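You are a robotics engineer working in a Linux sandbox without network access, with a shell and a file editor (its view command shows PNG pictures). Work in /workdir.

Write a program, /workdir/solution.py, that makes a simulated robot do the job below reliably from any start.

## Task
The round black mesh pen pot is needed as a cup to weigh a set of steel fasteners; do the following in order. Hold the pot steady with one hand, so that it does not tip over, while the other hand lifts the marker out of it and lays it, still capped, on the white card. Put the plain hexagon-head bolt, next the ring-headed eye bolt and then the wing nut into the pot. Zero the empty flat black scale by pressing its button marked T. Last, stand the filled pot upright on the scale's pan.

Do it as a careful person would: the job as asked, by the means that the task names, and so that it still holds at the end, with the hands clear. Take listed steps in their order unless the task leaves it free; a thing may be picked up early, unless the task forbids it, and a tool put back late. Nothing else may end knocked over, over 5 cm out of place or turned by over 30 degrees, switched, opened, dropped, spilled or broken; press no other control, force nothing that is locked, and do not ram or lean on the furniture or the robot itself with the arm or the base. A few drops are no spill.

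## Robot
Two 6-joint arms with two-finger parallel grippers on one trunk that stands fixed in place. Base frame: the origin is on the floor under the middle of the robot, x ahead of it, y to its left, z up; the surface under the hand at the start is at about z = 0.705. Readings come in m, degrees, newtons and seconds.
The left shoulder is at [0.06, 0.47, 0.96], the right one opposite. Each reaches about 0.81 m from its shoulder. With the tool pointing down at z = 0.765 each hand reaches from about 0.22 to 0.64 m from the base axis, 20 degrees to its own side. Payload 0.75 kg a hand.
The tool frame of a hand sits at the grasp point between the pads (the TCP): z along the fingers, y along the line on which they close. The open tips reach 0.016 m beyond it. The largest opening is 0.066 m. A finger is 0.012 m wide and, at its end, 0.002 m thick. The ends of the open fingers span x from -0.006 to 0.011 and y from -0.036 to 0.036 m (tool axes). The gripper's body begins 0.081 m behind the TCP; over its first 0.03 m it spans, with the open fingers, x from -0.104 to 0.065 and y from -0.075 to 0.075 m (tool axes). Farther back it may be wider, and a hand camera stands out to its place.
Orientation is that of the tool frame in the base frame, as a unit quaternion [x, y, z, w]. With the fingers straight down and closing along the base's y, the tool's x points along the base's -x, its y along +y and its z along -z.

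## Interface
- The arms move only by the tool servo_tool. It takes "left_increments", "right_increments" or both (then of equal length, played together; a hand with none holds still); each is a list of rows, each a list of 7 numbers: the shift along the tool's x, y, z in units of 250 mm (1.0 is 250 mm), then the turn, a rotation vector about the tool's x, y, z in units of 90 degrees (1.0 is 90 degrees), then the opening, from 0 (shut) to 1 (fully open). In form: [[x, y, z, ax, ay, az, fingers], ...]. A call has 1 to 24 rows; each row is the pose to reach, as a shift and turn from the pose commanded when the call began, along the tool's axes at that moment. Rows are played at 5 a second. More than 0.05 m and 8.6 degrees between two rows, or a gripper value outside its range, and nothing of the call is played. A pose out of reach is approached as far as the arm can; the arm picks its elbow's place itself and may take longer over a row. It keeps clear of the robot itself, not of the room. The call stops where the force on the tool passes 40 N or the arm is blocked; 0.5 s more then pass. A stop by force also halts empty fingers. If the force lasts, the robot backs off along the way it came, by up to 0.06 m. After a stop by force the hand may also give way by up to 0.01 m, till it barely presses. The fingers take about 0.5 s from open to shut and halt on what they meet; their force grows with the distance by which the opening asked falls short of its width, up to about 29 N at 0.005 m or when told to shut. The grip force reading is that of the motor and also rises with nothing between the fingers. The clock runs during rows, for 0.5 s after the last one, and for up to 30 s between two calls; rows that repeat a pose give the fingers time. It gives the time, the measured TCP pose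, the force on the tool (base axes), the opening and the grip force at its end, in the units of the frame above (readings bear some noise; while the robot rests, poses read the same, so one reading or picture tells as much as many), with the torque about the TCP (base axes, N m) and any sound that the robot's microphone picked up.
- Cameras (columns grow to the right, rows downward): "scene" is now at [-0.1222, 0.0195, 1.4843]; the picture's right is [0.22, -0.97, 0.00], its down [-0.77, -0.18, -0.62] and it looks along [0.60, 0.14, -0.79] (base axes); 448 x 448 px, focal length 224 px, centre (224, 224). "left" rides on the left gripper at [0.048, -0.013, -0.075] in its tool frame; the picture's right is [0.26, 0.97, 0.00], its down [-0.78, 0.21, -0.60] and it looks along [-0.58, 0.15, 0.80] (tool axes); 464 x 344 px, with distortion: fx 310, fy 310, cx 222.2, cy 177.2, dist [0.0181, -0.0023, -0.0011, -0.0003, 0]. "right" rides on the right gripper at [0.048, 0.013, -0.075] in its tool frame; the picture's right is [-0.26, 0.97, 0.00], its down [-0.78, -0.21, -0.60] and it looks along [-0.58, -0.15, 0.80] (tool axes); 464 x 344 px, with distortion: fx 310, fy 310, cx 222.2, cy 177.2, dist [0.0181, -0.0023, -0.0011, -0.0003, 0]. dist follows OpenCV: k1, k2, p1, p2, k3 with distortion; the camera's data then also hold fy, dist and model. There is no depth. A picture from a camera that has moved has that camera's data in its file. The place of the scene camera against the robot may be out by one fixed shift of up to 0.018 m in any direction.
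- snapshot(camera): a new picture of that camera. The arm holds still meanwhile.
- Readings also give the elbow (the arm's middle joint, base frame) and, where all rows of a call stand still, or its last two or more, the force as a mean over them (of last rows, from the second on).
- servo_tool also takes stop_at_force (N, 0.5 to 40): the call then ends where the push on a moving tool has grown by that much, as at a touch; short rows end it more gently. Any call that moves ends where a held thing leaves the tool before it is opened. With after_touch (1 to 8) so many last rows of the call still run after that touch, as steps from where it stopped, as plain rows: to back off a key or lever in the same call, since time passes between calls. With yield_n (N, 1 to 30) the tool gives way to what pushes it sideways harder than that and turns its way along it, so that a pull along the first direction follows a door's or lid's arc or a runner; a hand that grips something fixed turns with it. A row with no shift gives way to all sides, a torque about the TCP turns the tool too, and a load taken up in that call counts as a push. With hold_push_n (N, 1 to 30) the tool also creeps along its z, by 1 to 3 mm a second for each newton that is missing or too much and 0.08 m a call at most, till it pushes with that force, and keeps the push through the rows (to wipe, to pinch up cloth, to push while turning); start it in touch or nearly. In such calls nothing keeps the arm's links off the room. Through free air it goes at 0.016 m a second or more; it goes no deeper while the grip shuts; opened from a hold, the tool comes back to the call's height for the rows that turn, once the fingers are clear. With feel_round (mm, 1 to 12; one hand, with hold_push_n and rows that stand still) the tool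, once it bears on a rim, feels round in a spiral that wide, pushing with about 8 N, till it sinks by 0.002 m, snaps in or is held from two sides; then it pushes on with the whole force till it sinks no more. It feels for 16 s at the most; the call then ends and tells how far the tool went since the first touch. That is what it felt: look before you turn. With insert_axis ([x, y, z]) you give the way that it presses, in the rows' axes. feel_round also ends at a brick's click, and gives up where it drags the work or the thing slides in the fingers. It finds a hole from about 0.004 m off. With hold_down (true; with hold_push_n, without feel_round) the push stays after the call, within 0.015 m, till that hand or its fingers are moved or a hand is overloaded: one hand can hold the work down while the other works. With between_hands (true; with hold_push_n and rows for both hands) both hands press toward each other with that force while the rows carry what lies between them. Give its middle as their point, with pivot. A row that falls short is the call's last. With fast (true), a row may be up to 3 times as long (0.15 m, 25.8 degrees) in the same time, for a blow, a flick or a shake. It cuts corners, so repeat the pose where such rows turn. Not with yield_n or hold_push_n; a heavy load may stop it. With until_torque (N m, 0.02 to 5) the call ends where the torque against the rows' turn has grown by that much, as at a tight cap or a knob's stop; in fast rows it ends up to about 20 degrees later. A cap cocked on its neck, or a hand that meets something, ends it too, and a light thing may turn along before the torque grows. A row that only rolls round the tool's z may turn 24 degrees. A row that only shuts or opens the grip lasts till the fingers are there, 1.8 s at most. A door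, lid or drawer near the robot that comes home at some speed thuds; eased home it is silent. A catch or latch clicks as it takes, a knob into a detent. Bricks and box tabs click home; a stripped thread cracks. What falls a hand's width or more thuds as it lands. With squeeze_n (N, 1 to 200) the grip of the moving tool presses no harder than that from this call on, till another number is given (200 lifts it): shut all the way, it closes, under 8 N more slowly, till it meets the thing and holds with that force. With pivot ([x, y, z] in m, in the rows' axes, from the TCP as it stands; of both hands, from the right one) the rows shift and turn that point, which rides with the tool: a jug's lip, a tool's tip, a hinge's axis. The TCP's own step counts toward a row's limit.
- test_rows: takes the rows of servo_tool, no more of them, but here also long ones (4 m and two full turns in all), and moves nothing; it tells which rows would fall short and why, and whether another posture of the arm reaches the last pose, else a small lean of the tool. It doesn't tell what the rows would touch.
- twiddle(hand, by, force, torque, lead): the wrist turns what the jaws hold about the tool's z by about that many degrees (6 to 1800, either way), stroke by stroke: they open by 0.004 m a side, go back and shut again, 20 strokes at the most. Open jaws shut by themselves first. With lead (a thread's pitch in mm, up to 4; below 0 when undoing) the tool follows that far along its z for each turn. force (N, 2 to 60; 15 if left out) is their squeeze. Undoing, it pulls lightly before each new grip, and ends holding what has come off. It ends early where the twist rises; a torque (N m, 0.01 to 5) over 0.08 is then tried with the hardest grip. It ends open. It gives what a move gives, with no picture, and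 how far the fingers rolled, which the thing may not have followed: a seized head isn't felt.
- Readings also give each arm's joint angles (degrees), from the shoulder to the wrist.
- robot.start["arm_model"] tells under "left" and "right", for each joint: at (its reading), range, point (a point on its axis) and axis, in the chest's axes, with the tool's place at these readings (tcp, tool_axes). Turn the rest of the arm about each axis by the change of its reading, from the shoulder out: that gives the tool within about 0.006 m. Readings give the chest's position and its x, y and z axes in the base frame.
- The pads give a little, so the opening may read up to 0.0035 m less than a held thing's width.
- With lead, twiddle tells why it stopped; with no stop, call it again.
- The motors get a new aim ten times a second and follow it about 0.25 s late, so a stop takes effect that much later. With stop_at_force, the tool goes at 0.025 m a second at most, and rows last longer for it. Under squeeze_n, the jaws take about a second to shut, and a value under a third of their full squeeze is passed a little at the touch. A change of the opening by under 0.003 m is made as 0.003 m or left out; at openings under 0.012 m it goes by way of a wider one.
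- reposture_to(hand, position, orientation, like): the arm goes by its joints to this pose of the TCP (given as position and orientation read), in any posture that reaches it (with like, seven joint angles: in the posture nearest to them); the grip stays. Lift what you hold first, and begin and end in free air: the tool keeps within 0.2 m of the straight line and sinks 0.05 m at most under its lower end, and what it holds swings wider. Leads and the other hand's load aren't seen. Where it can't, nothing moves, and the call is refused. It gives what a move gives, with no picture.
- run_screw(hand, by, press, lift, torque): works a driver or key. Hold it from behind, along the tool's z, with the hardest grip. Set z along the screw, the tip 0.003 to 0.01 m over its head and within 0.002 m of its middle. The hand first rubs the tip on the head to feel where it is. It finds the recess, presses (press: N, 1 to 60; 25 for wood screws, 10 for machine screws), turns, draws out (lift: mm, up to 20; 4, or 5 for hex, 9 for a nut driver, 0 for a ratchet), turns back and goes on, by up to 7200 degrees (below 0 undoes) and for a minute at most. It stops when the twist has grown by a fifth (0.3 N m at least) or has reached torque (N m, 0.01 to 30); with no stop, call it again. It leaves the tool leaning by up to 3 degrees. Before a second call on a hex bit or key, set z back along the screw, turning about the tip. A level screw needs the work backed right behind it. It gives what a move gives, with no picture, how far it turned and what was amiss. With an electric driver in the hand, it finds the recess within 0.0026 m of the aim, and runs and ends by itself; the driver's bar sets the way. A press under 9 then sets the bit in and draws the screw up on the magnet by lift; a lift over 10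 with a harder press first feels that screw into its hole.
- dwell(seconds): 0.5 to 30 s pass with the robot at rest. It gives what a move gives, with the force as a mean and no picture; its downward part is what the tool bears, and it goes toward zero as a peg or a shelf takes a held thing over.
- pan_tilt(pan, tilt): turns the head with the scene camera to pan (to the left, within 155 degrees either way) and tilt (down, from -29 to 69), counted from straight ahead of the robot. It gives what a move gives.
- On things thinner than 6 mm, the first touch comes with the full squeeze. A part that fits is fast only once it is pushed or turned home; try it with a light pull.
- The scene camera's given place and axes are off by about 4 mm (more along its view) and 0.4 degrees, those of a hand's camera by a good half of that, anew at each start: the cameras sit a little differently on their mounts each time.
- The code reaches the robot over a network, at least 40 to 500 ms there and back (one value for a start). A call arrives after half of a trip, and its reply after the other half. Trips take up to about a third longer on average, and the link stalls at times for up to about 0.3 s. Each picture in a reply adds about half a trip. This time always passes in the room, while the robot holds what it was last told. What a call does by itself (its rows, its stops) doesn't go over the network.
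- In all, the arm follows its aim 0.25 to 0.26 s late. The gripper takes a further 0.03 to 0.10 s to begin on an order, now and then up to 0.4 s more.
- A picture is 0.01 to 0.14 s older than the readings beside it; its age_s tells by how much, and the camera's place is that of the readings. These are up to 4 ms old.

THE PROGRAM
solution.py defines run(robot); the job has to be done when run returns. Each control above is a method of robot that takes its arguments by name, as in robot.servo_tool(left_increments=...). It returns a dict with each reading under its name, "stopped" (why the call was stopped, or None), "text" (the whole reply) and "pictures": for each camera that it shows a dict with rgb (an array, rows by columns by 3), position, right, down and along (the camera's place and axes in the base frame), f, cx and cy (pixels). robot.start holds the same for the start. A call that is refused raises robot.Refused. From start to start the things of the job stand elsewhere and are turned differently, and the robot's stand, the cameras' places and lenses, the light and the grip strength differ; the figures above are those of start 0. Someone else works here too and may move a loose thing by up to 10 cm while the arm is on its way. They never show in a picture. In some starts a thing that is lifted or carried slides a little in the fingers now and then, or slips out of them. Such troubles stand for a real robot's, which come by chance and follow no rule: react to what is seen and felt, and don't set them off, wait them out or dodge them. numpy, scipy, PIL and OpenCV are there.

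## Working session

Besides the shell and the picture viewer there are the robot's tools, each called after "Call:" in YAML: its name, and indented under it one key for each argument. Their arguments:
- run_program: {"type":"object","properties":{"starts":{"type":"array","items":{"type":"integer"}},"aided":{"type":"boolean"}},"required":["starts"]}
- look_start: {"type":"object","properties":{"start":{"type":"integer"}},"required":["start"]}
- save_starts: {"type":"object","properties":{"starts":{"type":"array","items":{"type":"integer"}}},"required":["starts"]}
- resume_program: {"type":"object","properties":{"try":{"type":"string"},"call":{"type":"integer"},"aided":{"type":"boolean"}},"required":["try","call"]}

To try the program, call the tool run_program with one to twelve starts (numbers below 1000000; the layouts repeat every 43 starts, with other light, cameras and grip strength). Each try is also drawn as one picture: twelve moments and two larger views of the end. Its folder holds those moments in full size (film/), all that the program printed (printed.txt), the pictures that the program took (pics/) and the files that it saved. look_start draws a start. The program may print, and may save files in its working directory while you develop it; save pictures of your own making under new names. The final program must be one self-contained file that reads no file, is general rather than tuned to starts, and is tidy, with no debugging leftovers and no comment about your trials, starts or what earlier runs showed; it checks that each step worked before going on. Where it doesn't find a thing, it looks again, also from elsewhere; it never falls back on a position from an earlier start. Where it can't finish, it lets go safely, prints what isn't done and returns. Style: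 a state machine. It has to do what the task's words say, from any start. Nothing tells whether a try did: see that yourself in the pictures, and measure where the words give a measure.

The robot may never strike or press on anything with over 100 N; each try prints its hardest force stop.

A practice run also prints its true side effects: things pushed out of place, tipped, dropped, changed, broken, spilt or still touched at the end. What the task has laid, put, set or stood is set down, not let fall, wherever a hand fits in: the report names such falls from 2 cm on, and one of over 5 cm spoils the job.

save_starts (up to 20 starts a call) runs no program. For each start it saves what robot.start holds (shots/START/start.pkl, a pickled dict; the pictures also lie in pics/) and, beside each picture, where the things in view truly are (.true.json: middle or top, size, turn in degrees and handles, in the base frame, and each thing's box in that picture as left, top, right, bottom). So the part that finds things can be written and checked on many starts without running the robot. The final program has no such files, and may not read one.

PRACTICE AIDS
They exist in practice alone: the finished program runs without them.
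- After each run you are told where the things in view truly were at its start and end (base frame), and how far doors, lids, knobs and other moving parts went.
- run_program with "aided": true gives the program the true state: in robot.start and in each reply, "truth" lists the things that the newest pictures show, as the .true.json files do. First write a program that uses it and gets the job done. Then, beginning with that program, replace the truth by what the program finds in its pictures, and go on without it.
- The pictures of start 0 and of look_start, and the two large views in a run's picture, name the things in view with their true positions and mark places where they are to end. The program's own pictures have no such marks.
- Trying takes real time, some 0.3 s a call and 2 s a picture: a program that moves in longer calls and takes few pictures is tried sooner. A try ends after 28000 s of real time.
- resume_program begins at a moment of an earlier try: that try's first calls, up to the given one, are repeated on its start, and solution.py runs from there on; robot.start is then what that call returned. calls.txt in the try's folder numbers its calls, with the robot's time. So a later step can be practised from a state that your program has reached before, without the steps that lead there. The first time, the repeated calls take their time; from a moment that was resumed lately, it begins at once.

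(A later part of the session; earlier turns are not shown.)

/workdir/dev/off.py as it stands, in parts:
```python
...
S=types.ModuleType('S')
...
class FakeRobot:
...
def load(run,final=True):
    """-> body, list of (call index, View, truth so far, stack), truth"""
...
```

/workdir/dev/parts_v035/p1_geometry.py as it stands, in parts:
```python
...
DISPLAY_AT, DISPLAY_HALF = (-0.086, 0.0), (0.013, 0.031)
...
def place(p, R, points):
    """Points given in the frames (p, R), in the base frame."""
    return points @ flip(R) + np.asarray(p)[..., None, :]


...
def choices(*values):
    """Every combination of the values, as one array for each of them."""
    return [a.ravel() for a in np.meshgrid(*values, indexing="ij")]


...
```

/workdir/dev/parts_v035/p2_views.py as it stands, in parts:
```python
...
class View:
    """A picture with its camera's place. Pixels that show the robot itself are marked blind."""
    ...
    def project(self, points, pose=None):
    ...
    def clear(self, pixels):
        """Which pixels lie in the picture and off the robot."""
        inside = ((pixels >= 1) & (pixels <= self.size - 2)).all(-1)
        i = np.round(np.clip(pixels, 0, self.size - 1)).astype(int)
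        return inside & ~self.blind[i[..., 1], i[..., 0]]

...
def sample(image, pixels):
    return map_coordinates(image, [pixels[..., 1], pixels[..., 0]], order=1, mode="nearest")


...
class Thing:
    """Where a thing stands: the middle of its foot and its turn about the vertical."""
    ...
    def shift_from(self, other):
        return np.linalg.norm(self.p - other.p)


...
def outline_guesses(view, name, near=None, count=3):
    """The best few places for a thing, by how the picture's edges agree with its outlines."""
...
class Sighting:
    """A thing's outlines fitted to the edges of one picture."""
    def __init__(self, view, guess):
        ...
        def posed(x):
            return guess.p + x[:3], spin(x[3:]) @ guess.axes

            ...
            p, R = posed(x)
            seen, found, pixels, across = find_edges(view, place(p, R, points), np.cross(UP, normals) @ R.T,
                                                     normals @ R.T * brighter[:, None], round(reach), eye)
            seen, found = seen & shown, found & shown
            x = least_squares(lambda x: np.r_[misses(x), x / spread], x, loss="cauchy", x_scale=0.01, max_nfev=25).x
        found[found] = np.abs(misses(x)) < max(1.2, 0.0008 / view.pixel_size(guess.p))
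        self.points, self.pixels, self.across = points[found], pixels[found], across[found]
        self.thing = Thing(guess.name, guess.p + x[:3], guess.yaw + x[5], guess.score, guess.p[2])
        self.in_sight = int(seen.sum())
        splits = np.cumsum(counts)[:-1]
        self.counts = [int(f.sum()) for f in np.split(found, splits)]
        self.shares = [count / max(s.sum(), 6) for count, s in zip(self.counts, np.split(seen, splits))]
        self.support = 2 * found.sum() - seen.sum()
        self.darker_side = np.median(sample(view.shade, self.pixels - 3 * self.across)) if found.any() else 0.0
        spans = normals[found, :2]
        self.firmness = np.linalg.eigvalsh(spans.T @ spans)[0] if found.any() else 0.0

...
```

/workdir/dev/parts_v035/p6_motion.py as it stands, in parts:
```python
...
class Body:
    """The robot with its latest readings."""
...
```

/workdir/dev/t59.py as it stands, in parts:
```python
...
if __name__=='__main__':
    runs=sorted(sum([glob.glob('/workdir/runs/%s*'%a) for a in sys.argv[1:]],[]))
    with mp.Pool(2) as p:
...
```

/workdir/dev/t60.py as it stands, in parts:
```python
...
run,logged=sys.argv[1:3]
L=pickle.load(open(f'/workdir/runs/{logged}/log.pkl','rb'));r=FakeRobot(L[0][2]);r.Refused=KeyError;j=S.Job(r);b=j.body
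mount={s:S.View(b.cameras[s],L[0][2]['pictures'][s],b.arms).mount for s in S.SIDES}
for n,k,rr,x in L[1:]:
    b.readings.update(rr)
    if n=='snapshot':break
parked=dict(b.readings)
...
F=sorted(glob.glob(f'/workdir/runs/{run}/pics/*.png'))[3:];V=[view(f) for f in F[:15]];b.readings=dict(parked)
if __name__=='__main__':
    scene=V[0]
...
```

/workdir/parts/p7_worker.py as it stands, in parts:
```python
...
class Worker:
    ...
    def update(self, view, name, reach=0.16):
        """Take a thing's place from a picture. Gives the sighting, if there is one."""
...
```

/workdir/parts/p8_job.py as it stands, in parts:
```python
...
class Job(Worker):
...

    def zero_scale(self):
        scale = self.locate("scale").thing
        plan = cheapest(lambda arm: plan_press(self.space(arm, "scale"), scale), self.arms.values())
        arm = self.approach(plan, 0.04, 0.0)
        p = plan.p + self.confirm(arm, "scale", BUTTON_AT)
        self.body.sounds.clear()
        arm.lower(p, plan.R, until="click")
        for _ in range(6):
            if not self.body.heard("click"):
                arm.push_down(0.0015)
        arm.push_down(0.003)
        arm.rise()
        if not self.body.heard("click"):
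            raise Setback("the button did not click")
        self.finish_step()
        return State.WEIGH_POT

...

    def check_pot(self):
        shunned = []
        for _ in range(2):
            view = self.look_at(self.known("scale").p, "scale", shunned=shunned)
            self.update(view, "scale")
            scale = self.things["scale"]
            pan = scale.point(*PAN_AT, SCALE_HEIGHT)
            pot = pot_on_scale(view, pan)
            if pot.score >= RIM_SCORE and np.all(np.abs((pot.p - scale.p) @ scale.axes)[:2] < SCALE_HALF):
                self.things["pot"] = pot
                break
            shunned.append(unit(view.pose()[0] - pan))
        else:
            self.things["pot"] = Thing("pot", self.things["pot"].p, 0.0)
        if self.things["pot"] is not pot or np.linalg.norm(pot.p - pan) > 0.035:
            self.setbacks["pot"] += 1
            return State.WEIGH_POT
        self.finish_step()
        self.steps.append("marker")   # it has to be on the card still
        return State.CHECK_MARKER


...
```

View /workdir/dev/s.png

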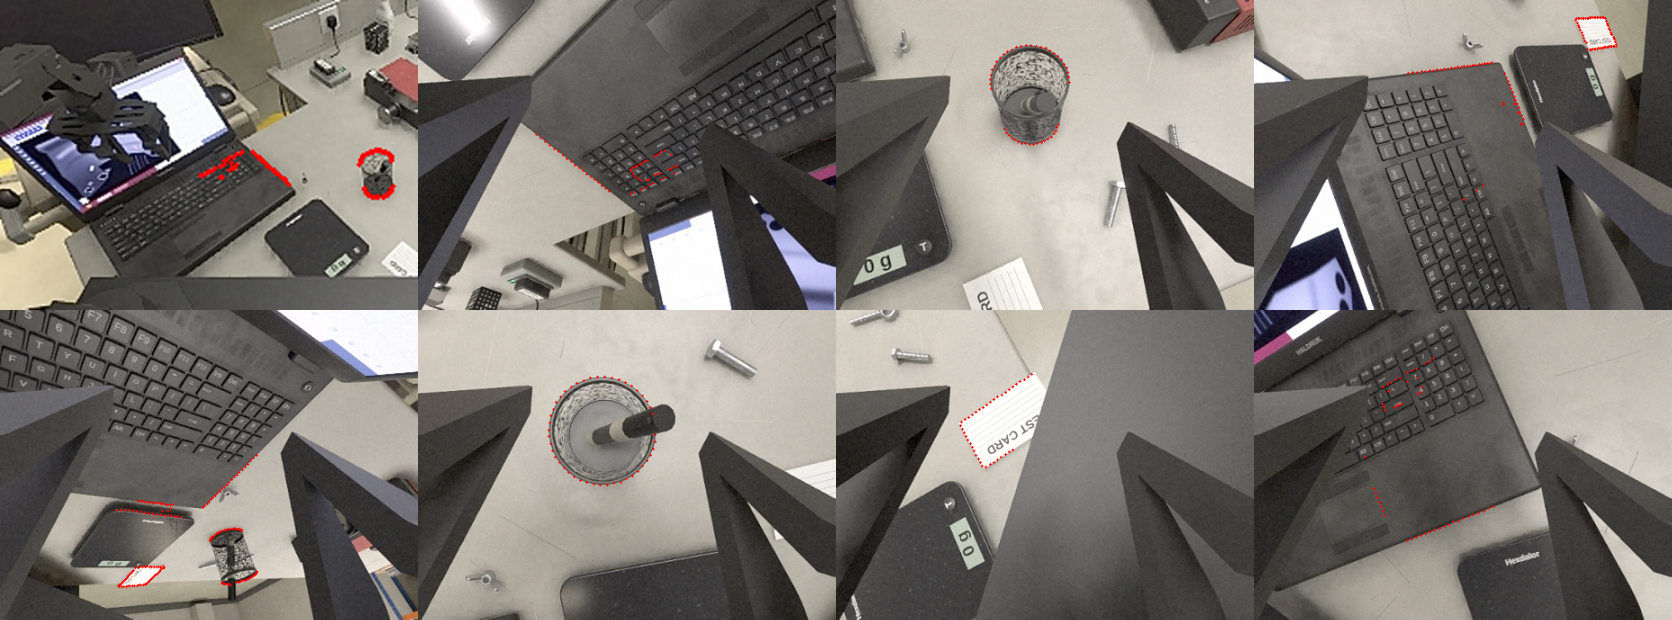

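```bash
cd /workdir/dev
cat > t61.py <<'E'
"""features of true and false scale fits"""
from off import *
import multiprocessing as mp
def feats(s):
    v=s.view;n0=s.counts[0];out=S.sample(v.shade,s.pixels[:n0]+3*s.across[:n0]);ins=S.sample(v.shade,s.pixels[:n0]-3*s.across[:n0])
    p,R=s.fit;pts=np.stack(S.choices(S.DISPLAY_AT[0]+np.linspace(-.7,.7,3)*S.DISPLAY_HALF[0],np.linspace(-.85,.85,8)*S.DISPLAY_HALF[1],[S.SCALE_HEIGHT]),-1)
    px=v.project(S.place(p,R,pts));ok=v.clear(px);d=S.sample(v.shade,px[ok])
    return dict(share=s.shares[0],n=sum(s.counts),n0=n0,firm=s.firmness,sup=s.support,conv=bool(s.convincing),disp=bool(s.shows_display),out=out,ins=ins,d=d,p=s.thing.p[:2],yaw=s.thing.yaw)
src=open('/workdir/parts/p2_views.py').read().replace("        self.in_sight = int(seen.sum())","        self.in_sight = int(seen.sum());self.fit=posed(x)")
exec(compile(src,'p2','exec'),S.__dict__)
def one(run):
    L=pickle.load(open(run+'/log.pkl','rb'));b=S.Body(FakeRobot(L[0][2]));res=[]
    T=L[-1][3]['things'].get('scale')
    if T is None:return []
    true=S.Thing('scale',T[0],T[1])
    for i,(n,k,rr,x) in enumerate(L[1:],1):
        b.readings.update(rr)
        if n!='snapshot' or not({'survey','zero_scale','check_pot'}&set(x['stack'])) or 'confirm' in x['stack']:continue
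        for c,v in b.cameras.items():v.errors,v.calibrated=x['errors'][c]
        for s,a in b.arms.items():a.held,a.load=x['arms'][s]
        v=S.View(b.cameras[k['camera']],rr['pictures'][k['camera']],b.arms)
        for rank,g in enumerate(S.outline_guesses(v,'scale',None,8)):
            for h in(0,np.pi):
                try:s=S.Sighting(v,S.Thing('scale',g.p,g.yaw+h))
                except Exception:continue
                if not s.convincing:continue
                f=feats(s);dy=(s.thing.yaw-true.yaw+np.pi)%(2*np.pi)-np.pi
                f.update(run=run.split('/')[-1],i=i,cam=k['camera'],cal=v.camera.calibrated,rank=rank,off=s.thing.shift_from(true),dy=np.degrees(dy),stage=x['stack'][-1]);res.append(f)
    return res
if __name__=='__main__':
    runs=sorted(sum([glob.glob('/workdir/runs/%s*'%a) for a in sys.argv[1:]],[]))
    with mp.Pool(2) as p:R=sum(p.map(one,runs,1),[])
    pickle.dump(R,open('scalefits.pkl','wb'));print(len(R))
E
OMP_NUM_THREADS=1 OPENBLAS_NUM_THREADS=1 python3 t61.py 024 025 028 030 033
```

```text
Still running in the background as job /tmp/bash_jobs.1000/0617f0e38957 (pid 13995).
```

```bash
cd /workdir; ls; ls dev | head -100; cat /tmp/bash_jobs.1000/0617f0e38957/rc; tail -5 /tmp/bash_jobs.1000/0617f0e38957/stdout; tail -5 /tmp/bash_jobs.1000/0617f0e38957/stderr; ls -la dev/scalefits.pkl; cmp solution.py dev/clean_v3.py && echo same
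```

```text
dev
parts
pics
runs
shots
solution.py
start0
build.py
cal.py
cal2.py
clean_v1.py
clean_v2.py
clean_v3.py
draw.py
drop.py
e1.py
e10.py
e11.py
e12.py
e13.py
e14.py
e15.py
e2.py
e3.py
e4.py
e5.py
e6.py
e7.py
e8.py
e9.py
ed.py
endpics.py
endpics2.py
err0.py
f1.py
far.py
fing.py
force.py
fr.py
harness.py
kin.py
lg.py
lint.py
m0.png
m1.png
m2.png
mk.py
mont.py
nocard.py
o.png
o0.txt
o1.txt
off.py
old_p5.py
ortho.py
parts_v028
parts_v030
parts_v035
pics.py
raw.py
s.png
s1.png
s2.png
sheet.py
shift.py
skip.py
stop1.py
summ.py
t1.py
t10.py
t11.py
t12.py
t13.py
t14.py
t15.py
t16.py
t17.py
t18.py
t19.py
t2.py
t20.py
t21.py
t22.py
t23.py
t24.py
t25.py
t26.py
t27.py
t28.py
t29.py
t3.py
t30.py
t31.py
t32.py
t33.py
t34.py
t35.py
t36.py
t37.py
t38.py
t39.py
t4.py
t40.py
t41.py
t42.py
t43.py
samecat: /tmp/bash_jobs.1000/0617f0e38957/rc: No such file or directory
ls: cannot access 'dev/scalefits.pkl': No such file or directory
```

```bash
cd /workdir; cat parts/p2_views.py 2>/dev/null || cat dev/parts/p2_views.py
```

```text
# ---------------------------------------------------------------------------------------------
# Pictures
# ---------------------------------------------------------------------------------------------

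class Camera:
    """What has been learnt of the errors in a camera's given place.

    A hand's camera is off by the offsets of its arm's joints and by a shift and a turn on its
    mount. The scene camera has only the latter.
    """

    def __init__(self, name):
        self.name = name
        self.errors = np.zeros(12)
        self.calibrated = False
        on_hand = name in SIDES
        self.spread = np.repeat([2.5 * DEG, 0.0025, 0.3 * DEG] if on_hand else [1, 0.012, 0.5 * DEG], [6, 3, 3])


class View:
    """A picture with its camera's place. Pixels that show the robot itself are marked blind."""

    def __init__(self, camera, picture, arms):
        self.camera = camera
        self.rgb = np.asarray(picture["rgb"])
        self.size = np.array(self.rgb.shape[1::-1])
        self.focal = np.array([picture["f"], picture.get("fy", picture["f"])], float)
        self.centre = np.array([picture["cx"], picture["cy"]], float)
        self.dist = np.asarray(picture.get("dist", np.zeros(5)), float)
        axes = np.array([picture["right"], picture["down"], picture["along"]], float).T
        self.given = np.asarray(picture["position"], float), Rotation.from_matrix(axes).as_matrix()
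        own = arms.get(camera.name)
        if own:
            p, R = own.read_pose()
            self.q, self.opening = inverse(own.side, p, R), own.width
            self.mount = (self.given[0] - p) @ R, R.T @ self.given[1]
        self.blind = self._robot_mask(arms)
        grey = self.rgb.astype(np.float32).mean(2)
        level = np.percentile(grey[~self.blind] if (~self.blind).sum() > 100 else grey, 75)
        self.shade = np.sqrt(grey / max(level, 40.0)).astype(np.float32)
        smooth = cv2.GaussianBlur(self.shade, (0, 0), 0.8)
        self.slope = [cv2.Sobel(smooth, -1, *order) / 8 for order in ((1, 0), (0, 1))]

    def pose(self, errors=None):
        """The camera's true place and axes, by the given errors or by those learnt so far."""
        e = self.camera.errors if errors is None else errors
        if self.camera.name not in SIDES:
            return self.given[0] + e[6:9], self.given[1] @ spin(e[9:])
        p, R = forward(self.camera.name, self.q + e[:6])
        return p + R @ (self.mount[0] + e[6:9]), R @ self.mount[1] @ spin(e[9:])

    def project(self, points, pose=None):
        p, R = pose or self.pose()
        local = (points - p) @ R
        depth = np.maximum(local[..., 2], 1e-4)
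        x, y = local[..., 0] / depth, local[..., 1] / depth
        k1, k2, p1, p2 = self.dist[:4]
        r2 = np.minimum(x * x + y * y, 3.0)
        gain = 1 + k1 * r2 + k2 * r2 * r2
        return self.centre + self.focal * np.stack([x * gain + 2 * p1 * x * y + p2 * (r2 + 2 * x * x),
                                                    y * gain + 2 * p2 * x * y + p1 * (r2 + 2 * y * y)], -1)

    def pixel_size(self, point):
        p, R = self.pose()
        return max((point - p) @ R[:, 2], 0.02) / self.focal[0]

    def clear(self, pixels):
        """Which pixels lie in the picture and off the robot."""
        inside = ((pixels >= 1) & (pixels <= self.size - 2)).all(-1)
        i = np.round(np.clip(pixels, 0, self.size - 1)).astype(int)
        return inside & ~self.blind[i[..., 1], i[..., 0]]

    def plan(self, image, grid, z):
        """The image as seen from above on the level z, and where it is valid."""
        pixels = np.clip(self.project(grid.points(z)), -9, 999).astype(np.float32)
        top = cv2.remap(image, pixels[..., 0], pixels[..., 1], cv2.INTER_LINEAR, borderMode=cv2.BORDER_REPLICATE)
        return top, self.clear(pixels)

    def cover(self, solids, border):
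        """The pixels that convex solids cover, with a border of so many pixels."""
        mask = np.zeros(self.rgb.shape[:2], np.uint8)
        p, R = self.pose()
        for solid in solids:
            local = (solid - p) @ R
            local = local[local[:, 2] > 0.002]
            if len(local) > 2:
                pixels = self.centre + self.focal * local[:, :2] / local[:, 2:]
                cv2.fillConvexPoly(mask, cv2.convexHull(np.round(pixels).astype(np.int32)), 1)
        return cv2.dilate(mask, disc(border)) > 0

    def _robot_mask(self, arms):
        solids = [box_surface((0.0, -0.62, DECK_TOP - 0.02), (DECK_FRONT, 0.62, DECK_TOP), 0.05)]
        for arm in arms.values():
            elbow, wrist, p, R = arm_points(arm.side, arm.q)
            solids += finger_solids(p, R, arm.width) + [place(p, R, arm.load)]
            if arm.side != self.camera.name:
                ball = box_surface([-0.03] * 3, [0.03] * 3, 0.06)
                solids += [place(p, R, box_surface(low, high, 0.2)) for low, high in BODY]
                solids += [np.vstack([a + ball, b + ball]) for a, b in ((SHOULDER[arm.side], elbow), (elbow, wrist))]
        return self.cover(solids, 3 if self.camera.name not in SIDES else 7 if self.camera.calibrated else 18)


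def finger_solids(p, R, opening):
    return [place(p, R, finger[i:i + 2].reshape(-1, 3))
            for finger in finger_corners(opening) for i in range(len(FINGER) - 1)]


def disc(radius):
    return cv2.getStructuringElement(cv2.MORPH_ELLIPSE, (2 * int(radius) + 1,) * 2)


class Grid:
    """Square cells over a part of the table; rows run along x and columns along y."""

    def __init__(self, low, high, cell):
        self.low, self.cell = np.asarray(low, float)[:2], cell
        self.shape = tuple(np.ceil((np.asarray(high)[:2] - self.low) / cell).astype(int) + 1)

    @classmethod
    def around(cls, point, half, cell):
        return cls(point[:2] - half, point[:2] + half, cell)

    def points(self, z):
        x, y = np.meshgrid(*[self.low[k] + self.cell * np.arange(self.shape[k]) for k in (0, 1)], indexing="ij")
        return np.stack([x, y, np.full_like(x, z)], -1)

    def at(self, index):
        return self.low + self.cell * np.asarray(index, float)


WORK_AREA = (0.16, -0.50), (0.78, 0.50)


def in_work_area(p):
    return ((p[..., :2] > WORK_AREA[0]) & (p[..., :2] < WORK_AREA[1])).all(-1)


def sample(image, pixels):
    return map_coordinates(image, [pixels[..., 1], pixels[..., 0]], order=1, mode="nearest")


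def find_edges(view, points, tangents, bright, reach, pose=None, image=None):
    """Look across each model edge for the steepest rise in brightness toward its bright side.

    Gives which edges were in sight, which were found, the pixels found and the directions across.
    """
    pixels = view.project(points, pose)
    along = view.project(points + 1e-3 * tangents, pose) - pixels
    across = unit(along[:, ::-1] * (1, -1))
    across *= np.where(dot(view.project(points + 1e-3 * bright, pose) - pixels, across) < 0, -1, 1)[:, None]
    steps = np.arange(-reach, reach + 0.1, 0.25)
    track = pixels[:, None] + steps[:, None] * across[:, None]
    slope = view.slope if image is None else image
    rise = sample(slope[0], track) * across[:, :1] + sample(slope[1], track) * across[:, 1:]
    beyond = sample(view.shade, track + 2 * across[:, None]) if image is None else 1.0
    best = (rise * np.minimum(beyond, 1.0) ** 2).argmax(1)
    seen = view.clear(track[:, ::4]).all(1) if image is None else np.ones(len(points), bool)
    found = seen & (rise.max(1) > 0.008) & (best > 0) & (best < len(steps) - 1)
    return seen, found, pixels + steps[best][:, None] * across, across


# ---------------------------------------------------------------------------------------------
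# The scale, the card and the pot, found by their outlines
# ---------------------------------------------------------------------------------------------

class Thing:
    """Where a thing stands: the middle of its foot and its turn about the vertical."""

    def __init__(self, form, xy, yaw, score=1.0, level=TABLE):
        self.form, self.name = form, form.removeprefix("tipped ")
        self.p, self.score = np.array([xy[0], xy[1], level]), score
        self.yaw = 0.0 if form == "pot" else float(yaw)
        self.whole = True   # whether all of it was in sight

    @property
    def axes(self):
        return turn(2, self.yaw)

    def point(self, x, y, z=0.0):
        return self.p + self.axes @ (x, y, z)

    def shift_from(self, other):
        return np.linalg.norm(self.p - other.p)


def rectangle(middle, half, z, corner, spacing):
    """Points along the straight sides of a rectangle, with their outward normals."""
    points, normals = [], []
    for axis, sign in itertools.product((0, 1), (-1, 1)):
        span = half[1 - axis] - corner
        for t in np.linspace(-span, span, int(2 * span / spacing) + 1):
            normal = sign * np.eye(3)[axis]
            points.append(np.array([*middle, z]) + normal * half[axis] + t * np.eye(3)[1 - axis])
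            normals.append(normal)
    return np.array(points), np.array(normals)


def ring(radius, z, count=48):
    normals = heading(np.linspace(0, 2 * np.pi, count, endpoint=False))
    return radius * normals + z * UP, normals


def outline(points, normals, brighter, facing):
    """One level outline. brighter: 1 outside, -1 inside. facing: 1 or -1 if it shows only on the
    side toward or away from the camera, 0 if all round."""
    return {"points": points, "normals": normals, "brighter": brighter, "facing": facing}


OUTLINES = {
    "scale": [outline(*rectangle((0, 0), SCALE_HALF, SCALE_HEIGHT, 0.022, 0.007), 1, -1),
              outline(*rectangle(DISPLAY_AT, DISPLAY_HALF, SCALE_HEIGHT, 0.003, 0.004), -1, 0)],
    "card": [outline(*rectangle((0, 0), CARD_HALF, CARD_HEIGHT, 0.004, 0.006), -1, 0)],
    "pot": [outline(*ring(POT_RADIUS, POT_HEIGHT), 1, -1), outline(*ring(POT_RADIUS, 0.0), 1, 1)],
    "marker": [outline(*rectangle((0, 0), (MARKER_LENGTH / 2, MARKER_RADIUS), 0.01, 0.002, 0.005), 1, 0)],
}
SEARCH_TURNS = {"scale": 360, "card": 180, "marker": 180, "pot": 1}


def outline_guesses(view, name, near=None, count=3):
    """The best few places for a thing, by how the picture's edges agree with its outlines."""
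    cell, level = 0.003, TABLE if near is None or name != "pot" else near[2]
    grid = Grid(np.subtract(WORK_AREA[0], 0.1), np.add(WORK_AREA[1], 0.1), cell) if near is None \
        else Grid.around(near, 0.27 if name == "scale" else 0.2, cell)
    blur = cv2.GaussianBlur(view.shade, (0, 0), 0.5 if view.camera.name not in SIDES else 1.2)
    fields = []
    for part in OUTLINES[name]:
        top, valid = view.plan(blur, grid, level + part["points"][0, 2])
        top = cv2.GaussianBlur(top, (0, 0), 0.8)
        slope = cv2.Sobel(top, -1, 0, 1) / 8 + 1j * cv2.Sobel(top, -1, 1, 0) / 8
        weak = 0.006 if name == "card" else 0.03
        fields.append(np.fft.fft2(slope / (np.abs(slope) + weak) * valid))
    best, best_yaw = np.full(grid.shape, -np.inf), np.zeros(grid.shape)
    for yaw in np.arange(0, SEARCH_TURNS[name], 4) * DEG:
        score = 0
        for part, field in zip(OUTLINES[name], fields):
            cells = np.round(place(np.zeros(3), turn(2, yaw), part["points"])[:, :2] / cell).astype(int)
            normals = part["normals"] @ turn(2, yaw).T * part["brighter"] / len(cells)
            kernel = np.zeros(grid.shape, np.complex64)
            np.add.at(kernel, (cells[:, 0], cells[:, 1]), normals[:, 0] + 1j * normals[:, 1])
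            agreement = np.fft.ifft2(field * np.conj(np.fft.fft2(kernel))).real.astype(np.float32)
            if name == "pot" and not view.camera.calibrated:
                agreement = cv2.dilate(agreement, np.ones((3, 3), np.uint8))
            score = score + agreement / len(fields)
        best_yaw[score > best] = yaw
        best = np.maximum(best, score)
    guesses = []
    for _ in range(count):
        i = np.unravel_index(best.argmax(), grid.shape)
        guesses.append(Thing(name, grid.at(i), best_yaw[i], best[i], level))
        best[max(i[0] - 8, 0):i[0] + 9, max(i[1] - 8, 0):i[1] + 9] = -np.inf
    return guesses


class Sighting:
    """A thing's outlines fitted to the edges of one picture."""

    def __init__(self, view, guess):
        self.view = view
        parts = OUTLINES[guess.name]
        points, normals = (np.vstack([part[key] for part in parts]) for key in ("points", "normals"))
        counts = [len(part["points"]) for part in parts]
        brighter, facing = (np.repeat([part[key] for part in parts], counts) for key in ("brighter", "facing"))
        eye = view.pose()
        toward = dot(unit(eye[0] - place(guess.p, guess.axes, points)), normals @ guess.axes.T)
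        shown = (facing == 0) | (facing * toward > 0.02)
        # Before calibration the thing may seem to float or lean, so the fit leaves that free.
        loose = not view.camera.calibrated and view.camera.name in SIDES
        spread = np.array([1, 1, 0.012, 0.05, 0.05, 1] if loose else [0.02, 0.02, 0.0005, 0.003, 0.003, 1])
        spread[5] = 1e-4 if guess.name == "pot" else 1
        x = np.zeros(6)

        def posed(x):
            return guess.p + x[:3], spin(x[3:]) @ guess.axes

        def misses(x):
            return dot(view.project(place(*posed(x), points[found]), eye) - pixels[found], across[found])

        rough = 0.005 / view.pixel_size(guess.p)
        for reach in (rough + 3 + 2 * loose, rough / 2 + 2.5, 2.5):
            p, R = posed(x)
            seen, found, pixels, across = find_edges(view, place(p, R, points), np.cross(UP, normals) @ R.T,
                                                     normals @ R.T * brighter[:, None], round(reach), eye)
            seen, found = seen & shown, found & shown
            x = least_squares(lambda x: np.r_[misses(x), x / spread], x, loss="cauchy", x_scale=0.01, max_nfev=25).x
        found[found] = np.abs(misses(x)) < max(1.2, 0.0008 / view.pixel_size(guess.p))
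        self.points, self.pixels, self.across = points[found], pixels[found], across[found]
        self.thing = Thing(guess.name, guess.p + x[:3], guess.yaw + x[5], guess.score, guess.p[2])
        self.in_sight = int(seen.sum())
        splits = np.cumsum(counts)[:-1]
        self.counts = [int(f.sum()) for f in np.split(found, splits)]
        self.shares = [count / max(s.sum(), 6) for count, s in zip(self.counts, np.split(seen, splits))]
        self.support = 2 * found.sum() - seen.sum()
        self.darker_side = np.median(sample(view.shade, self.pixels - 3 * self.across)) if found.any() else 0.0
        spans = normals[found, :2]
        self.firmness = np.linalg.eigvalsh(spans.T @ spans)[0] if found.any() else 0.0

    @property
    def convincing(self):
        """Whether enough of the outline was found to tell the thing's place."""
        share = self.shares[0] if self.thing.name == "scale" else sum(self.counts) / max(self.in_sight, 1)
        marks = share, sum(self.counts), self.firmness, self.darker_side
        return in_work_area(self.thing.p) and np.all(np.greater_equal(marks, CONVINCING[self.thing.name]))

    def agrees(self, expected):
        """Whether the little that is in sight fits the expected place."""
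        return sum(self.counts) >= max(6, 0.6 * self.in_sight + 1) and self.thing.shift_from(expected) < 0.008

    @property
    def shows_display(self):
        return self.thing.name == "scale" and self.shares[1] >= 0.75 and self.counts[1] >= 15


# The least share and number of outline points found, their spread of directions, and the shade beside them.
CONVINCING = {"scale": (0.7, 35, 8, 0), "card": (0.85, 30, 6, 0.72), "pot": (0.75, 18, 4, 0)}


def sight(view, name, expected=None, reach=0.15):
    """The best sighting of a thing in a picture, within reach of where it is expected, or None."""
    guesses = [expected] if expected else []
    for guess in outline_guesses(view, name, expected and expected.p):
        if not expected or guess.shift_from(expected) < reach:
            guesses += [guess] + [Thing(name, guess.p, guess.yaw + np.pi)] * (name == "scale")
    sightings = [s for s in (Sighting(view, guess) for guess in guesses) if s.convincing]
    return max(sightings, key=lambda s: s.support, default=None)


def pot_on_scale(view, pan):
    """On the scale the pot is dark against dark. It is found by the fine round lines of its rim."""
    grid = Grid.around(pan, 0.13, 0.001)
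    top, valid = view.plan(view.shade, grid, pan[2] + POT_HEIGHT)
    fine = cv2.GaussianBlur(top, (0, 0), 0.6) - cv2.GaussianBlur(top, (0, 0), 2.0)
    slope = cv2.Sobel(fine, -1, 0, 1) + 1j * cv2.Sobel(fine, -1, 1, 0)
    lines = gaussian_filter(slope ** 2, 1.0) / (gaussian_filter(np.abs(slope) ** 2, 1.0) + 0.02 ** 2) * valid
    spokes = (grid.points(0.0) - pan) @ (1, 1j, 0)
    rim = (np.abs(np.abs(spokes) - POT_RADIUS + 0.001) < 0.002) * np.exp(2j * np.angle(spokes))
    score = fftconvolve(lines, np.conj(rim), "same").real / np.abs(rim).sum()
    i = np.unravel_index(score.argmax(), score.shape)
    return Thing("pot", grid.at(i), 0.0, score[i], pan[2])
```

```bash
cd /workdir; cat parts/p8_job.py
```

```text
# ---------------------------------------------------------------------------------------------
# The job
# ---------------------------------------------------------------------------------------------

State = Enum("State", "SURVEY FIND_MARKER HOLD_POT TAKE_MARKER PICK_MARKER LAY_MARKER CHECK_MARKER END_MARKER "
                      "FIND_FASTENER PICK_FASTENER MOVE_POT INSERT_FASTENER CHECK_FASTENER ZERO_SCALE WEIGH_POT "
                      "CHECK_POT DONE")
# The state that follows a setback; where none is named the same state is tried again.
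AFTER_SETBACK = {State.HOLD_POT: State.FIND_MARKER, State.TAKE_MARKER: State.FIND_MARKER,
                 State.PICK_MARKER: State.FIND_MARKER, State.CHECK_MARKER: State.FIND_MARKER,
                 State.PICK_FASTENER: State.FIND_FASTENER, State.CHECK_FASTENER: State.FIND_FASTENER,
                 State.MOVE_POT: State.FIND_FASTENER, State.WEIGH_POT: State.CHECK_POT}
STEPS = {"marker": "the marker is not on the card", "bolt": "the bolt is not in the pot",
         "eye bolt": "the eye bolt is not in the pot", "wing nut": "the wing nut is not in the pot",
         "scale": "the scale is not zeroed", "pot": "the pot is not on the scale"}
SURVEY_LOOKS = 7        # with each hand
MOST_SETBACKS = 8       # in one step
CAP_WITH_RIM = 0.0204   # the opening from which the fingers have caught the pot's rim along with the cap
AWKWARD = 9.0           # the cost of a fastener's plan from which the pot is rather moved first

Fetch = namedtuple("Fetch", "cost grasp")


class Job(Worker):
    """The state machine. Each state is the method of its name, which gives the next state."""

    def __init__(self, robot):
        super().__init__(robot)
        # A fit on a picture that shows nothing usable fails with one of the last two.
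        self.troubles = (Setback, robot.Refused, ValueError, LookupError)
        self.steps = list(STEPS)   # what is still to do
        self.setbacks = Counter()
        self.sightings, self.survey_views = [], []
        self.lost_at = {}          # where things were last in a hand
        self.carry = None          # a planned move of the pot
        self.pot_moves = Counter()
        self.covered = 0.0         # the share of the pot's floor that was covered after the last fastener

    def run(self):
        state = State.SURVEY
        while state != State.DONE and self.setbacks[self.steps[0]] <= MOST_SETBACKS:
            try:
                state = getattr(self, state.name.lower())()
            except self.troubles as trouble:
                print(f"{state.name}: {trouble}")
                self.setbacks[self.steps[0]] += 1
                if isinstance(trouble, NoWay) and self.steps[0] == "marker":
                    self.doubted.add("card")
                self.carefully(self.recover)
                state = AFTER_SETBACK.get(state, state)
        self.leave()
        print("Not done: " + "; ".join(STEPS[step] for step in self.steps) if self.steps else "The job is done.")

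    def finish_step(self):
        self.steps.pop(0)
        self.alarms.clear()

    def carefully(self, action, arms=None):
        """Do something with each arm, twice if the first try fails."""
        for arm in arms or self.arms.values():
            for _ in range(2):
                try:
                    action(arm)
                    break
                except self.troubles as trouble:
                    print(trouble)

    def recover(self, arm):
        """After a setback: notice what has slipped, stand a lifted pot back, and return to free air."""
        if arm.held:
            arm.set_fingers(0)
        if arm.held and not arm.fits(arm.held):
            self.lost_at[arm.held] = arm.fingertips
            self.bench.doubt(arm.pose[0], 0.2)
            self.doubted |= {arm.held} & {"pot"}
            arm.way_out = arm.way_out or (arm.pose[0] + 0.03 * UP, arm.pose[1])
            arm.release(0.02)
        if arm.held != "pot":
            arm.rise()
        elif len(arm.load) or self.setbacks["marker"] % 3 == 0 and not self.holding("marker"):
            self.put_back(arm)

    def leave(self):
        for name in (*FASTENERS, "marker", "pot"):
            if arm := self.holding(name):
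                self.carefully(self.put_back, [arm])
        self.carefully(self.park)

    # Calibration

    def survey(self):
        """Let both hands look at the scale, the pot and the card in many postures, and calibrate by that."""
        for arm in self.arms.values():
            self.park(arm)
        self.body.call("pan_tilt", pan=(0, 12, -12)[self.setbacks["marker"] % 3], tilt=50)
        scene = self.body.look("scene")
        self.sightings += [s for name in CONVINCING if (s := sight(scene, name))]
        rough = {name: outline_guesses(scene, name)[0] for name in ("scale", "pot")}
        rough.update({s.thing.name: s.thing for s in self.sightings if s.view is scene})
        self.survey_views.append(scene)
        marks = {side: FingerMarks(self.survey_with(arm, rough)) for side, arm in self.arms.items()}
        things, kept = calibrate(self.body.cameras, self.sightings, marks)
        counts = Counter(s.view.camera.name for s in kept)
        if not {"scale", "pot"} <= set(things) or min(counts[side] for side in SIDES) < 6:
            raise Setback("too little was seen to calibrate the arms")
        for camera in self.body.cameras.values():
            camera.calibrated = True
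        self.things.update(things)
        views = [s.view for s in kept if s.thing.name == "pot"]
        self.bench.marker = marker_in_pot(views, things["pot"])
        for view in self.survey_views:
            self.bench.take_in(view)
        return State.HOLD_POT if self.bench.marker.score >= STANDING_SCORE else State.FIND_MARKER

    def survey_with(self, arm, rough):
        views = []
        arm.order = FULL_OPENING
        used = [view.q for view in self.survey_views if view.camera is arm.camera]
        for k in range(3 * SURVEY_LOOKS):
            if len(views) == SURVEY_LOOKS:
                break
            target = list(rough.values())[k % len(rough)].p
            try:
                plan = plan_survey_look(arm, self.space(arm), target, used + [view.q for view in views])
                self.go(arm, plan.p, plan.R)
            except NoWay:
                continue
            views.append(self.body.look(arm.side))
            self.note_sightings(views[-1], rough)
        if not views:
            raise Setback(f"the {arm.side} hand cannot look at the things")
        self.survey_views += views
        return views

    def note_sightings(self, view, rough):
        """The things are sought near their rough places; the faint card also elsewhere, till two pictures agree."""
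        self.sightings += [s for name, thing in rough.items() if (s := sight(view, name, thing, 0.12))]
        cards = [s for s in self.sightings if s.thing.name == "card"]
        if not borne_out(cards) and all(s.view is not view for s in cards) and (card := sight(view, "card")):
            self.sightings.append(card)
            rough["card"] = card.thing

    # The marker

    def find_marker(self):
        if self.holding("marker"):
            return State.LAY_MARKER
        if "marker" not in self.lost_at or not self.search_marker(self.lost_at["marker"], 3):
            if not self.bench.potted:
                marker = marker_in_pot(self.study_marker(None), self.things["pot"])
                self.bench.marker = marker if marker.score >= STANDING_SCORE else None
            if self.bench.marker:
                return State.TAKE_MARKER if self.holding("pot") else State.HOLD_POT
            if not self.search_marker(self.lost_at.get("marker", self.things["pot"].p), 14):
                raise Setback("the marker cannot be found")
        self.locate("card")
        return State.END_MARKER if self.marker_on_card() else State.PICK_MARKER

    def marker_on_card(self):
        """Just after laying it, its middle has to be well inside the card's edges."""
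        card, marker = self.things["card"], self.things["marker"]
        margin = (0.01, 0.004) if self.bench.potted else (0.03, 0.014)
        return np.all(np.abs((marker.p - card.p) @ card.axes)[:2] < np.subtract(CARD_HALF, margin))

    def takings(self, arm):
        return plan_takings(self.space(arm, "marker"), self.space(arm, "marker", "table"), self.bench.marker,
                            self.known("card"))

    def hold_pot(self):
        plan = cheapest(lambda arm: plan_hold(self.space(arm, "pot"), self.things["pot"], self.bench.marker,
                                              self.takings(self.body.other(arm))), self.arms.values())
        self.pinch(plan, (GENTLE_SQUEEZE, 2 * GENTLE_SQUEEZE))
        return State.TAKE_MARKER

    def take_marker(self):
        holder = self.holding("pot")
        arm = self.body.other(holder)
        views, pot = self.study_marker([arm]), self.things["pot"]
        planned = self.bench.marker = marker_in_pot(views, pot)
        try:
            takings = self.takings(arm)
            cost = costs_beside(takings, holder.obstacles())
            best = self.space(arm).best(takings.p, takings.R, cost, "take the marker beside the other hand")
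        except NoWay:
            self.park(arm)
            self.put_back(holder)
            raise
        (before, at, _, lifted, laid), R = best.p, best.R[0]
        arm.order = MARKER_OPENING
        self.go(arm, before, R)
        arm.slide(before, R)
        marker = self.bench.marker = marker_in_pot(views + [self.body.look(arm.side)], pot)
        shift = marker.point(MARKER_HOLD) - planned.point(MARKER_HOLD)
        if marker.score < STANDING_SCORE or np.linalg.norm(shift) > 0.012:
            raise Setback("the marker is not where it was")
        arm.way_out = before, R
        for higher in (0.0, 0.004):
            arm.slide(at + shift + higher * marker.axis, R, speed=0.01, within=0.002)
            arm.grip("marker", (GENTLE_SQUEEZE, FULL_SQUEEZE))
            if higher or arm.width < CAP_WITH_RIM:
                break
            arm.release(MARKER_OPENING - arm.width)
        holder.check_hold()
        arm.load, arm.rest = held_marker(marker, *arm.pose), (laid, best.R[-1])
        arm.way_out, self.bench.marker = (lifted + shift, R), None
        arm.slide(*arm.way_out, speed=0.01, within=0.008)
        arm.way_out = None
        arm.check_hold()
        return State.LAY_MARKER

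    def pick_marker(self):
        marker, card = self.things["marker"], self.known("card")

        def fetch(grasp):
            space = self.space(self.arms[grasp.side], "marker", "table")
            laying = space.best(*laying_poses(space, card, held_points(marker, grasp)), "reach the card")
            return Fetch(grasp.cost + laying.cost, grasp)

        self.lost_at["marker"] = marker.p
        self.pick(cheapest(fetch, self.grasps(marker)).grasp, marker)
        return State.LAY_MARKER

    def lay_marker(self):
        if not (arm := self.holding("marker")):
            return State.FIND_MARKER
        space = self.space(arm, "table")
        p, R, cost = laying_poses(space, self.known("card", [arm]), arm.load)
        plan = space.best(p, R, cost + 0.2 * travel(inverse(arm.side, p, R), arm.q), "reach the card")
        arm.rest = plan.p, plan.R
        self.approach(plan, 0.05)
        arm.check_hold()
        self.set_down(arm, plan.p + self.confirm(arm, "card"), plan.R)
        self.lost_at["marker"] = self.things["card"].p
        return State.CHECK_MARKER

    def check_marker(self):
        card = self.known("card")
        view = self.look_at(card.p, "card")
        marker = self.things["marker"] = marker_lying(view, card.p)
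        if not self.update(view, "card"):
            self.locate("card")
        if marker.score < LYING_SCORE or not self.marker_on_card():
            del self.things["marker"]
            raise Setback("the marker is not seen on the card")
        self.bench.take_in(view)
        return State.END_MARKER

    def end_marker(self):
        if holder := self.holding("pot"):
            self.park(self.body.other(holder))
            self.put_back(holder)
        self.finish_step()
        return State.FIND_FASTENER if self.steps else State.DONE

    # The fasteners

    def grasps(self, thing):
        """The few best ways in which the free hands can take a thing from the table."""
        grasps = [grasp._replace(cost=grasp.cost + 3 * self.misses[thing.name, arm.side])
                  for arm in self.free_arms(thing.p) for grip in GRIPS[thing.form]
                  for grasp in plan_grasps(self.space(arm, thing.name, "table"), thing, grip)]
        return sorted(grasps, key=lambda grasp: grasp.cost)[:5]

    def plan_fetch(self, thing):
        """The grasp with which a fastener is best brought into the pot."""
        def fetch(grasp):
            insertion = plan_insertion(self.space(self.arms[grasp.side], thing.name, "pot"), self.things["pot"],
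                                       held_points(thing, grasp), grasp.grip.thickness)
            return Fetch(grasp.cost + insertion.cost, grasp)

        return cheapest(fetch, self.grasps(thing))

    def plan_carry_to(self, goal):
        return cheapest(lambda arm: plan_carry(self.space(arm, "pot"), self.things["pot"], goal), self.arms.values())

    def plan_making_room(self, thing):
        """The move of the pot after which a fastener is fetched best; its cost is that of both."""
        pot = self.things["pot"]

        def move(goal):
            carry = self.plan_carry_to(goal)
            self.things["pot"] = Thing("pot", carry.foot, 0.0)
            try:
                return carry._replace(cost=3.0 + 0.3 * carry.cost + self.plan_fetch(thing).cost)
            finally:
                self.things["pot"] = pot

        return cheapest(move, self.bench.places_for_pot())

    def find_fastener(self):
        name = self.steps[0]
        if self.holding(name):
            return State.INSERT_FASTENER
        pot, lost_at = self.known("pot"), self.lost_at.get(name)
        off_pot = level_distance(lost_at, pot.p) if lost_at is not None and lost_at[2] > TABLE + 0.04 else np.inf
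        if off_pot < 0.07 and self.pot_has_gained(name):
            return self.count_in(name)
        found, glimpses = self.search(name, pot.p, 0.25) if lost_at is None else self.search(name, lost_at, 0.12)
        if found := found or self.bench.agreed_place(glimpses):
            self.things[name] = found
            return State.PICK_FASTENER
        if off_pot < POT_INSIDE:   # it left the hand over the pot's mouth and is nowhere on the table
            return self.count_in(name)
        raise Setback(f"the {name} cannot be found")

    def pick_fastener(self):
        thing = self.things[self.steps[0]]
        plans = []
        for planner in (self.plan_fetch, self.plan_making_room)[:1 if self.pot_moves[thing.name] > 1 else 2]:
            with suppress(NoWay):
                plans += [planner(thing)] if not plans or plans[0].cost > AWKWARD else []
        if not plans:
            raise Setback(f"neither hand can bring the {thing.name} to the pot")
        plan = min(plans, key=lambda plan: plan.cost)
        if isinstance(plan, Carry):
            self.carry = plan
            return State.MOVE_POT
        self.lost_at[thing.name] = thing.p
        self.pick(plan.grasp, thing)
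        return State.INSERT_FASTENER

    def move_pot(self):
        self.carry_pot(self.carry)
        self.pot_moves[self.steps[0]] += 1
        return State.FIND_FASTENER

    def insert_fastener(self):
        if not (arm := self.holding(self.steps[0])):
            return State.FIND_FASTENER
        pot = self.known("pot")
        plan = plan_insertion(self.space(arm, "pot"), pot, arm.load, arm.width)
        hover = pot.p[2] + POT_HEIGHT + 0.02 - place(plan.p, plan.R, arm.points())[:, 2].min()
        self.approach(plan, hover, above=(hover + 0.025) * UP)
        arm.check_hold()
        p = plan.p + self.confirm(arm, "pot")
        arm.slide(p + (hover - 0.012) * UP, plan.R, within=0.002)
        arm.slide(p, plan.R, speed=0.008)
        last_look = Sighting(self.body.look("scene"), pot)
        if last_look.in_sight >= 8 and last_look.support < 0:
            self.raise_alarm("pot")
        arm.check_hold()
        self.lost_at[arm.held] = arm.fingertips
        arm.release(letting_go(arm.load, arm.width) - arm.width)
        arm.rise()
        return State.CHECK_FASTENER

    def check_fastener(self):
        """A fastener that was let go in the pot may be hidden by the others; then it must not lie round it."""
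        name = self.steps[0]
        if not self.pot_has_gained(name):
            pot = self.things["pot"]
            self.bench.doubt(pot.p, 0.18)
            found, _ = self.search(name, pot.p, 0.1, 7)
            if found and found.shift_from(pot) < 0.22:
                raise Setback(f"the {name} lies beside the pot")
        return self.count_in(name)

    def pot_has_gained(self, name):
        """Whether more of the pot's floor is covered than before, and the fastener is not seen on the table."""
        sighting = self.locate("pot")
        covered = covered_floor(sighting.view, sighting.thing)
        gained = covered is not None and covered > self.covered + 0.035 and name not in self.things
        self.covered = covered if gained else self.covered
        return gained

    def count_in(self, name):
        self.bench.potted.append(name)
        self.things.pop(name, None)
        self.finish_step()
        return State.FIND_FASTENER if self.steps[0] in FASTENERS else State.ZERO_SCALE

    # The scale

    def zero_scale(self):
        scale = self.locate("scale").thing
        plan = cheapest(lambda arm: plan_press(self.space(arm, "scale"), scale), self.arms.values())
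        arm = self.approach(plan, 0.04, 0.0)
        p = plan.p + self.confirm(arm, "scale", BUTTON_AT)
        self.body.sounds.clear()
        arm.lower(p, plan.R, until="click")
        for _ in range(6):
            if not self.body.heard("click"):
                arm.push_down(0.0015)
        arm.push_down(0.003)
        arm.rise()
        if not self.body.heard("click"):
            raise Setback("the button did not click")
        self.finish_step()
        return State.WEIGH_POT

    def weigh_pot(self):
        if self.things["pot"].p[2] == TABLE:
            self.locate("pot")
        pan = self.known("scale").point(*PAN_AT, SCALE_HEIGHT)
        try:
            carry = self.plan_carry_to(pan)
        except NoWay:
            self.carry_pot(cheapest(self.plan_carry_to, self.bench.places_for_pot()))
            raise
        self.carry_pot(carry, "scale")
        return State.CHECK_POT

    def check_pot(self):
        shunned = []
        for _ in range(2):
            view = self.look_at(self.known("scale").p, "scale", shunned=shunned)
            self.update(view, "scale")
            scale = self.things["scale"]
            pan = scale.point(*PAN_AT, SCALE_HEIGHT)
            pot = pot_on_scale(view, pan)
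            if pot.score >= RIM_SCORE and np.all(np.abs((pot.p - scale.p) @ scale.axes)[:2] < SCALE_HALF):
                self.things["pot"] = pot
                break
            shunned.append(unit(view.pose()[0] - pan))
        else:
            self.things["pot"] = Thing("pot", self.things["pot"].p, 0.0)
        if self.things["pot"] is not pot or np.linalg.norm(pot.p - pan) > 0.035:
            self.setbacks["pot"] += 1
            return State.WEIGH_POT
        self.finish_step()
        self.steps.append("marker")   # it has to be on the card still
        return State.CHECK_MARKER


def run(robot):
    Job(robot).run()
```

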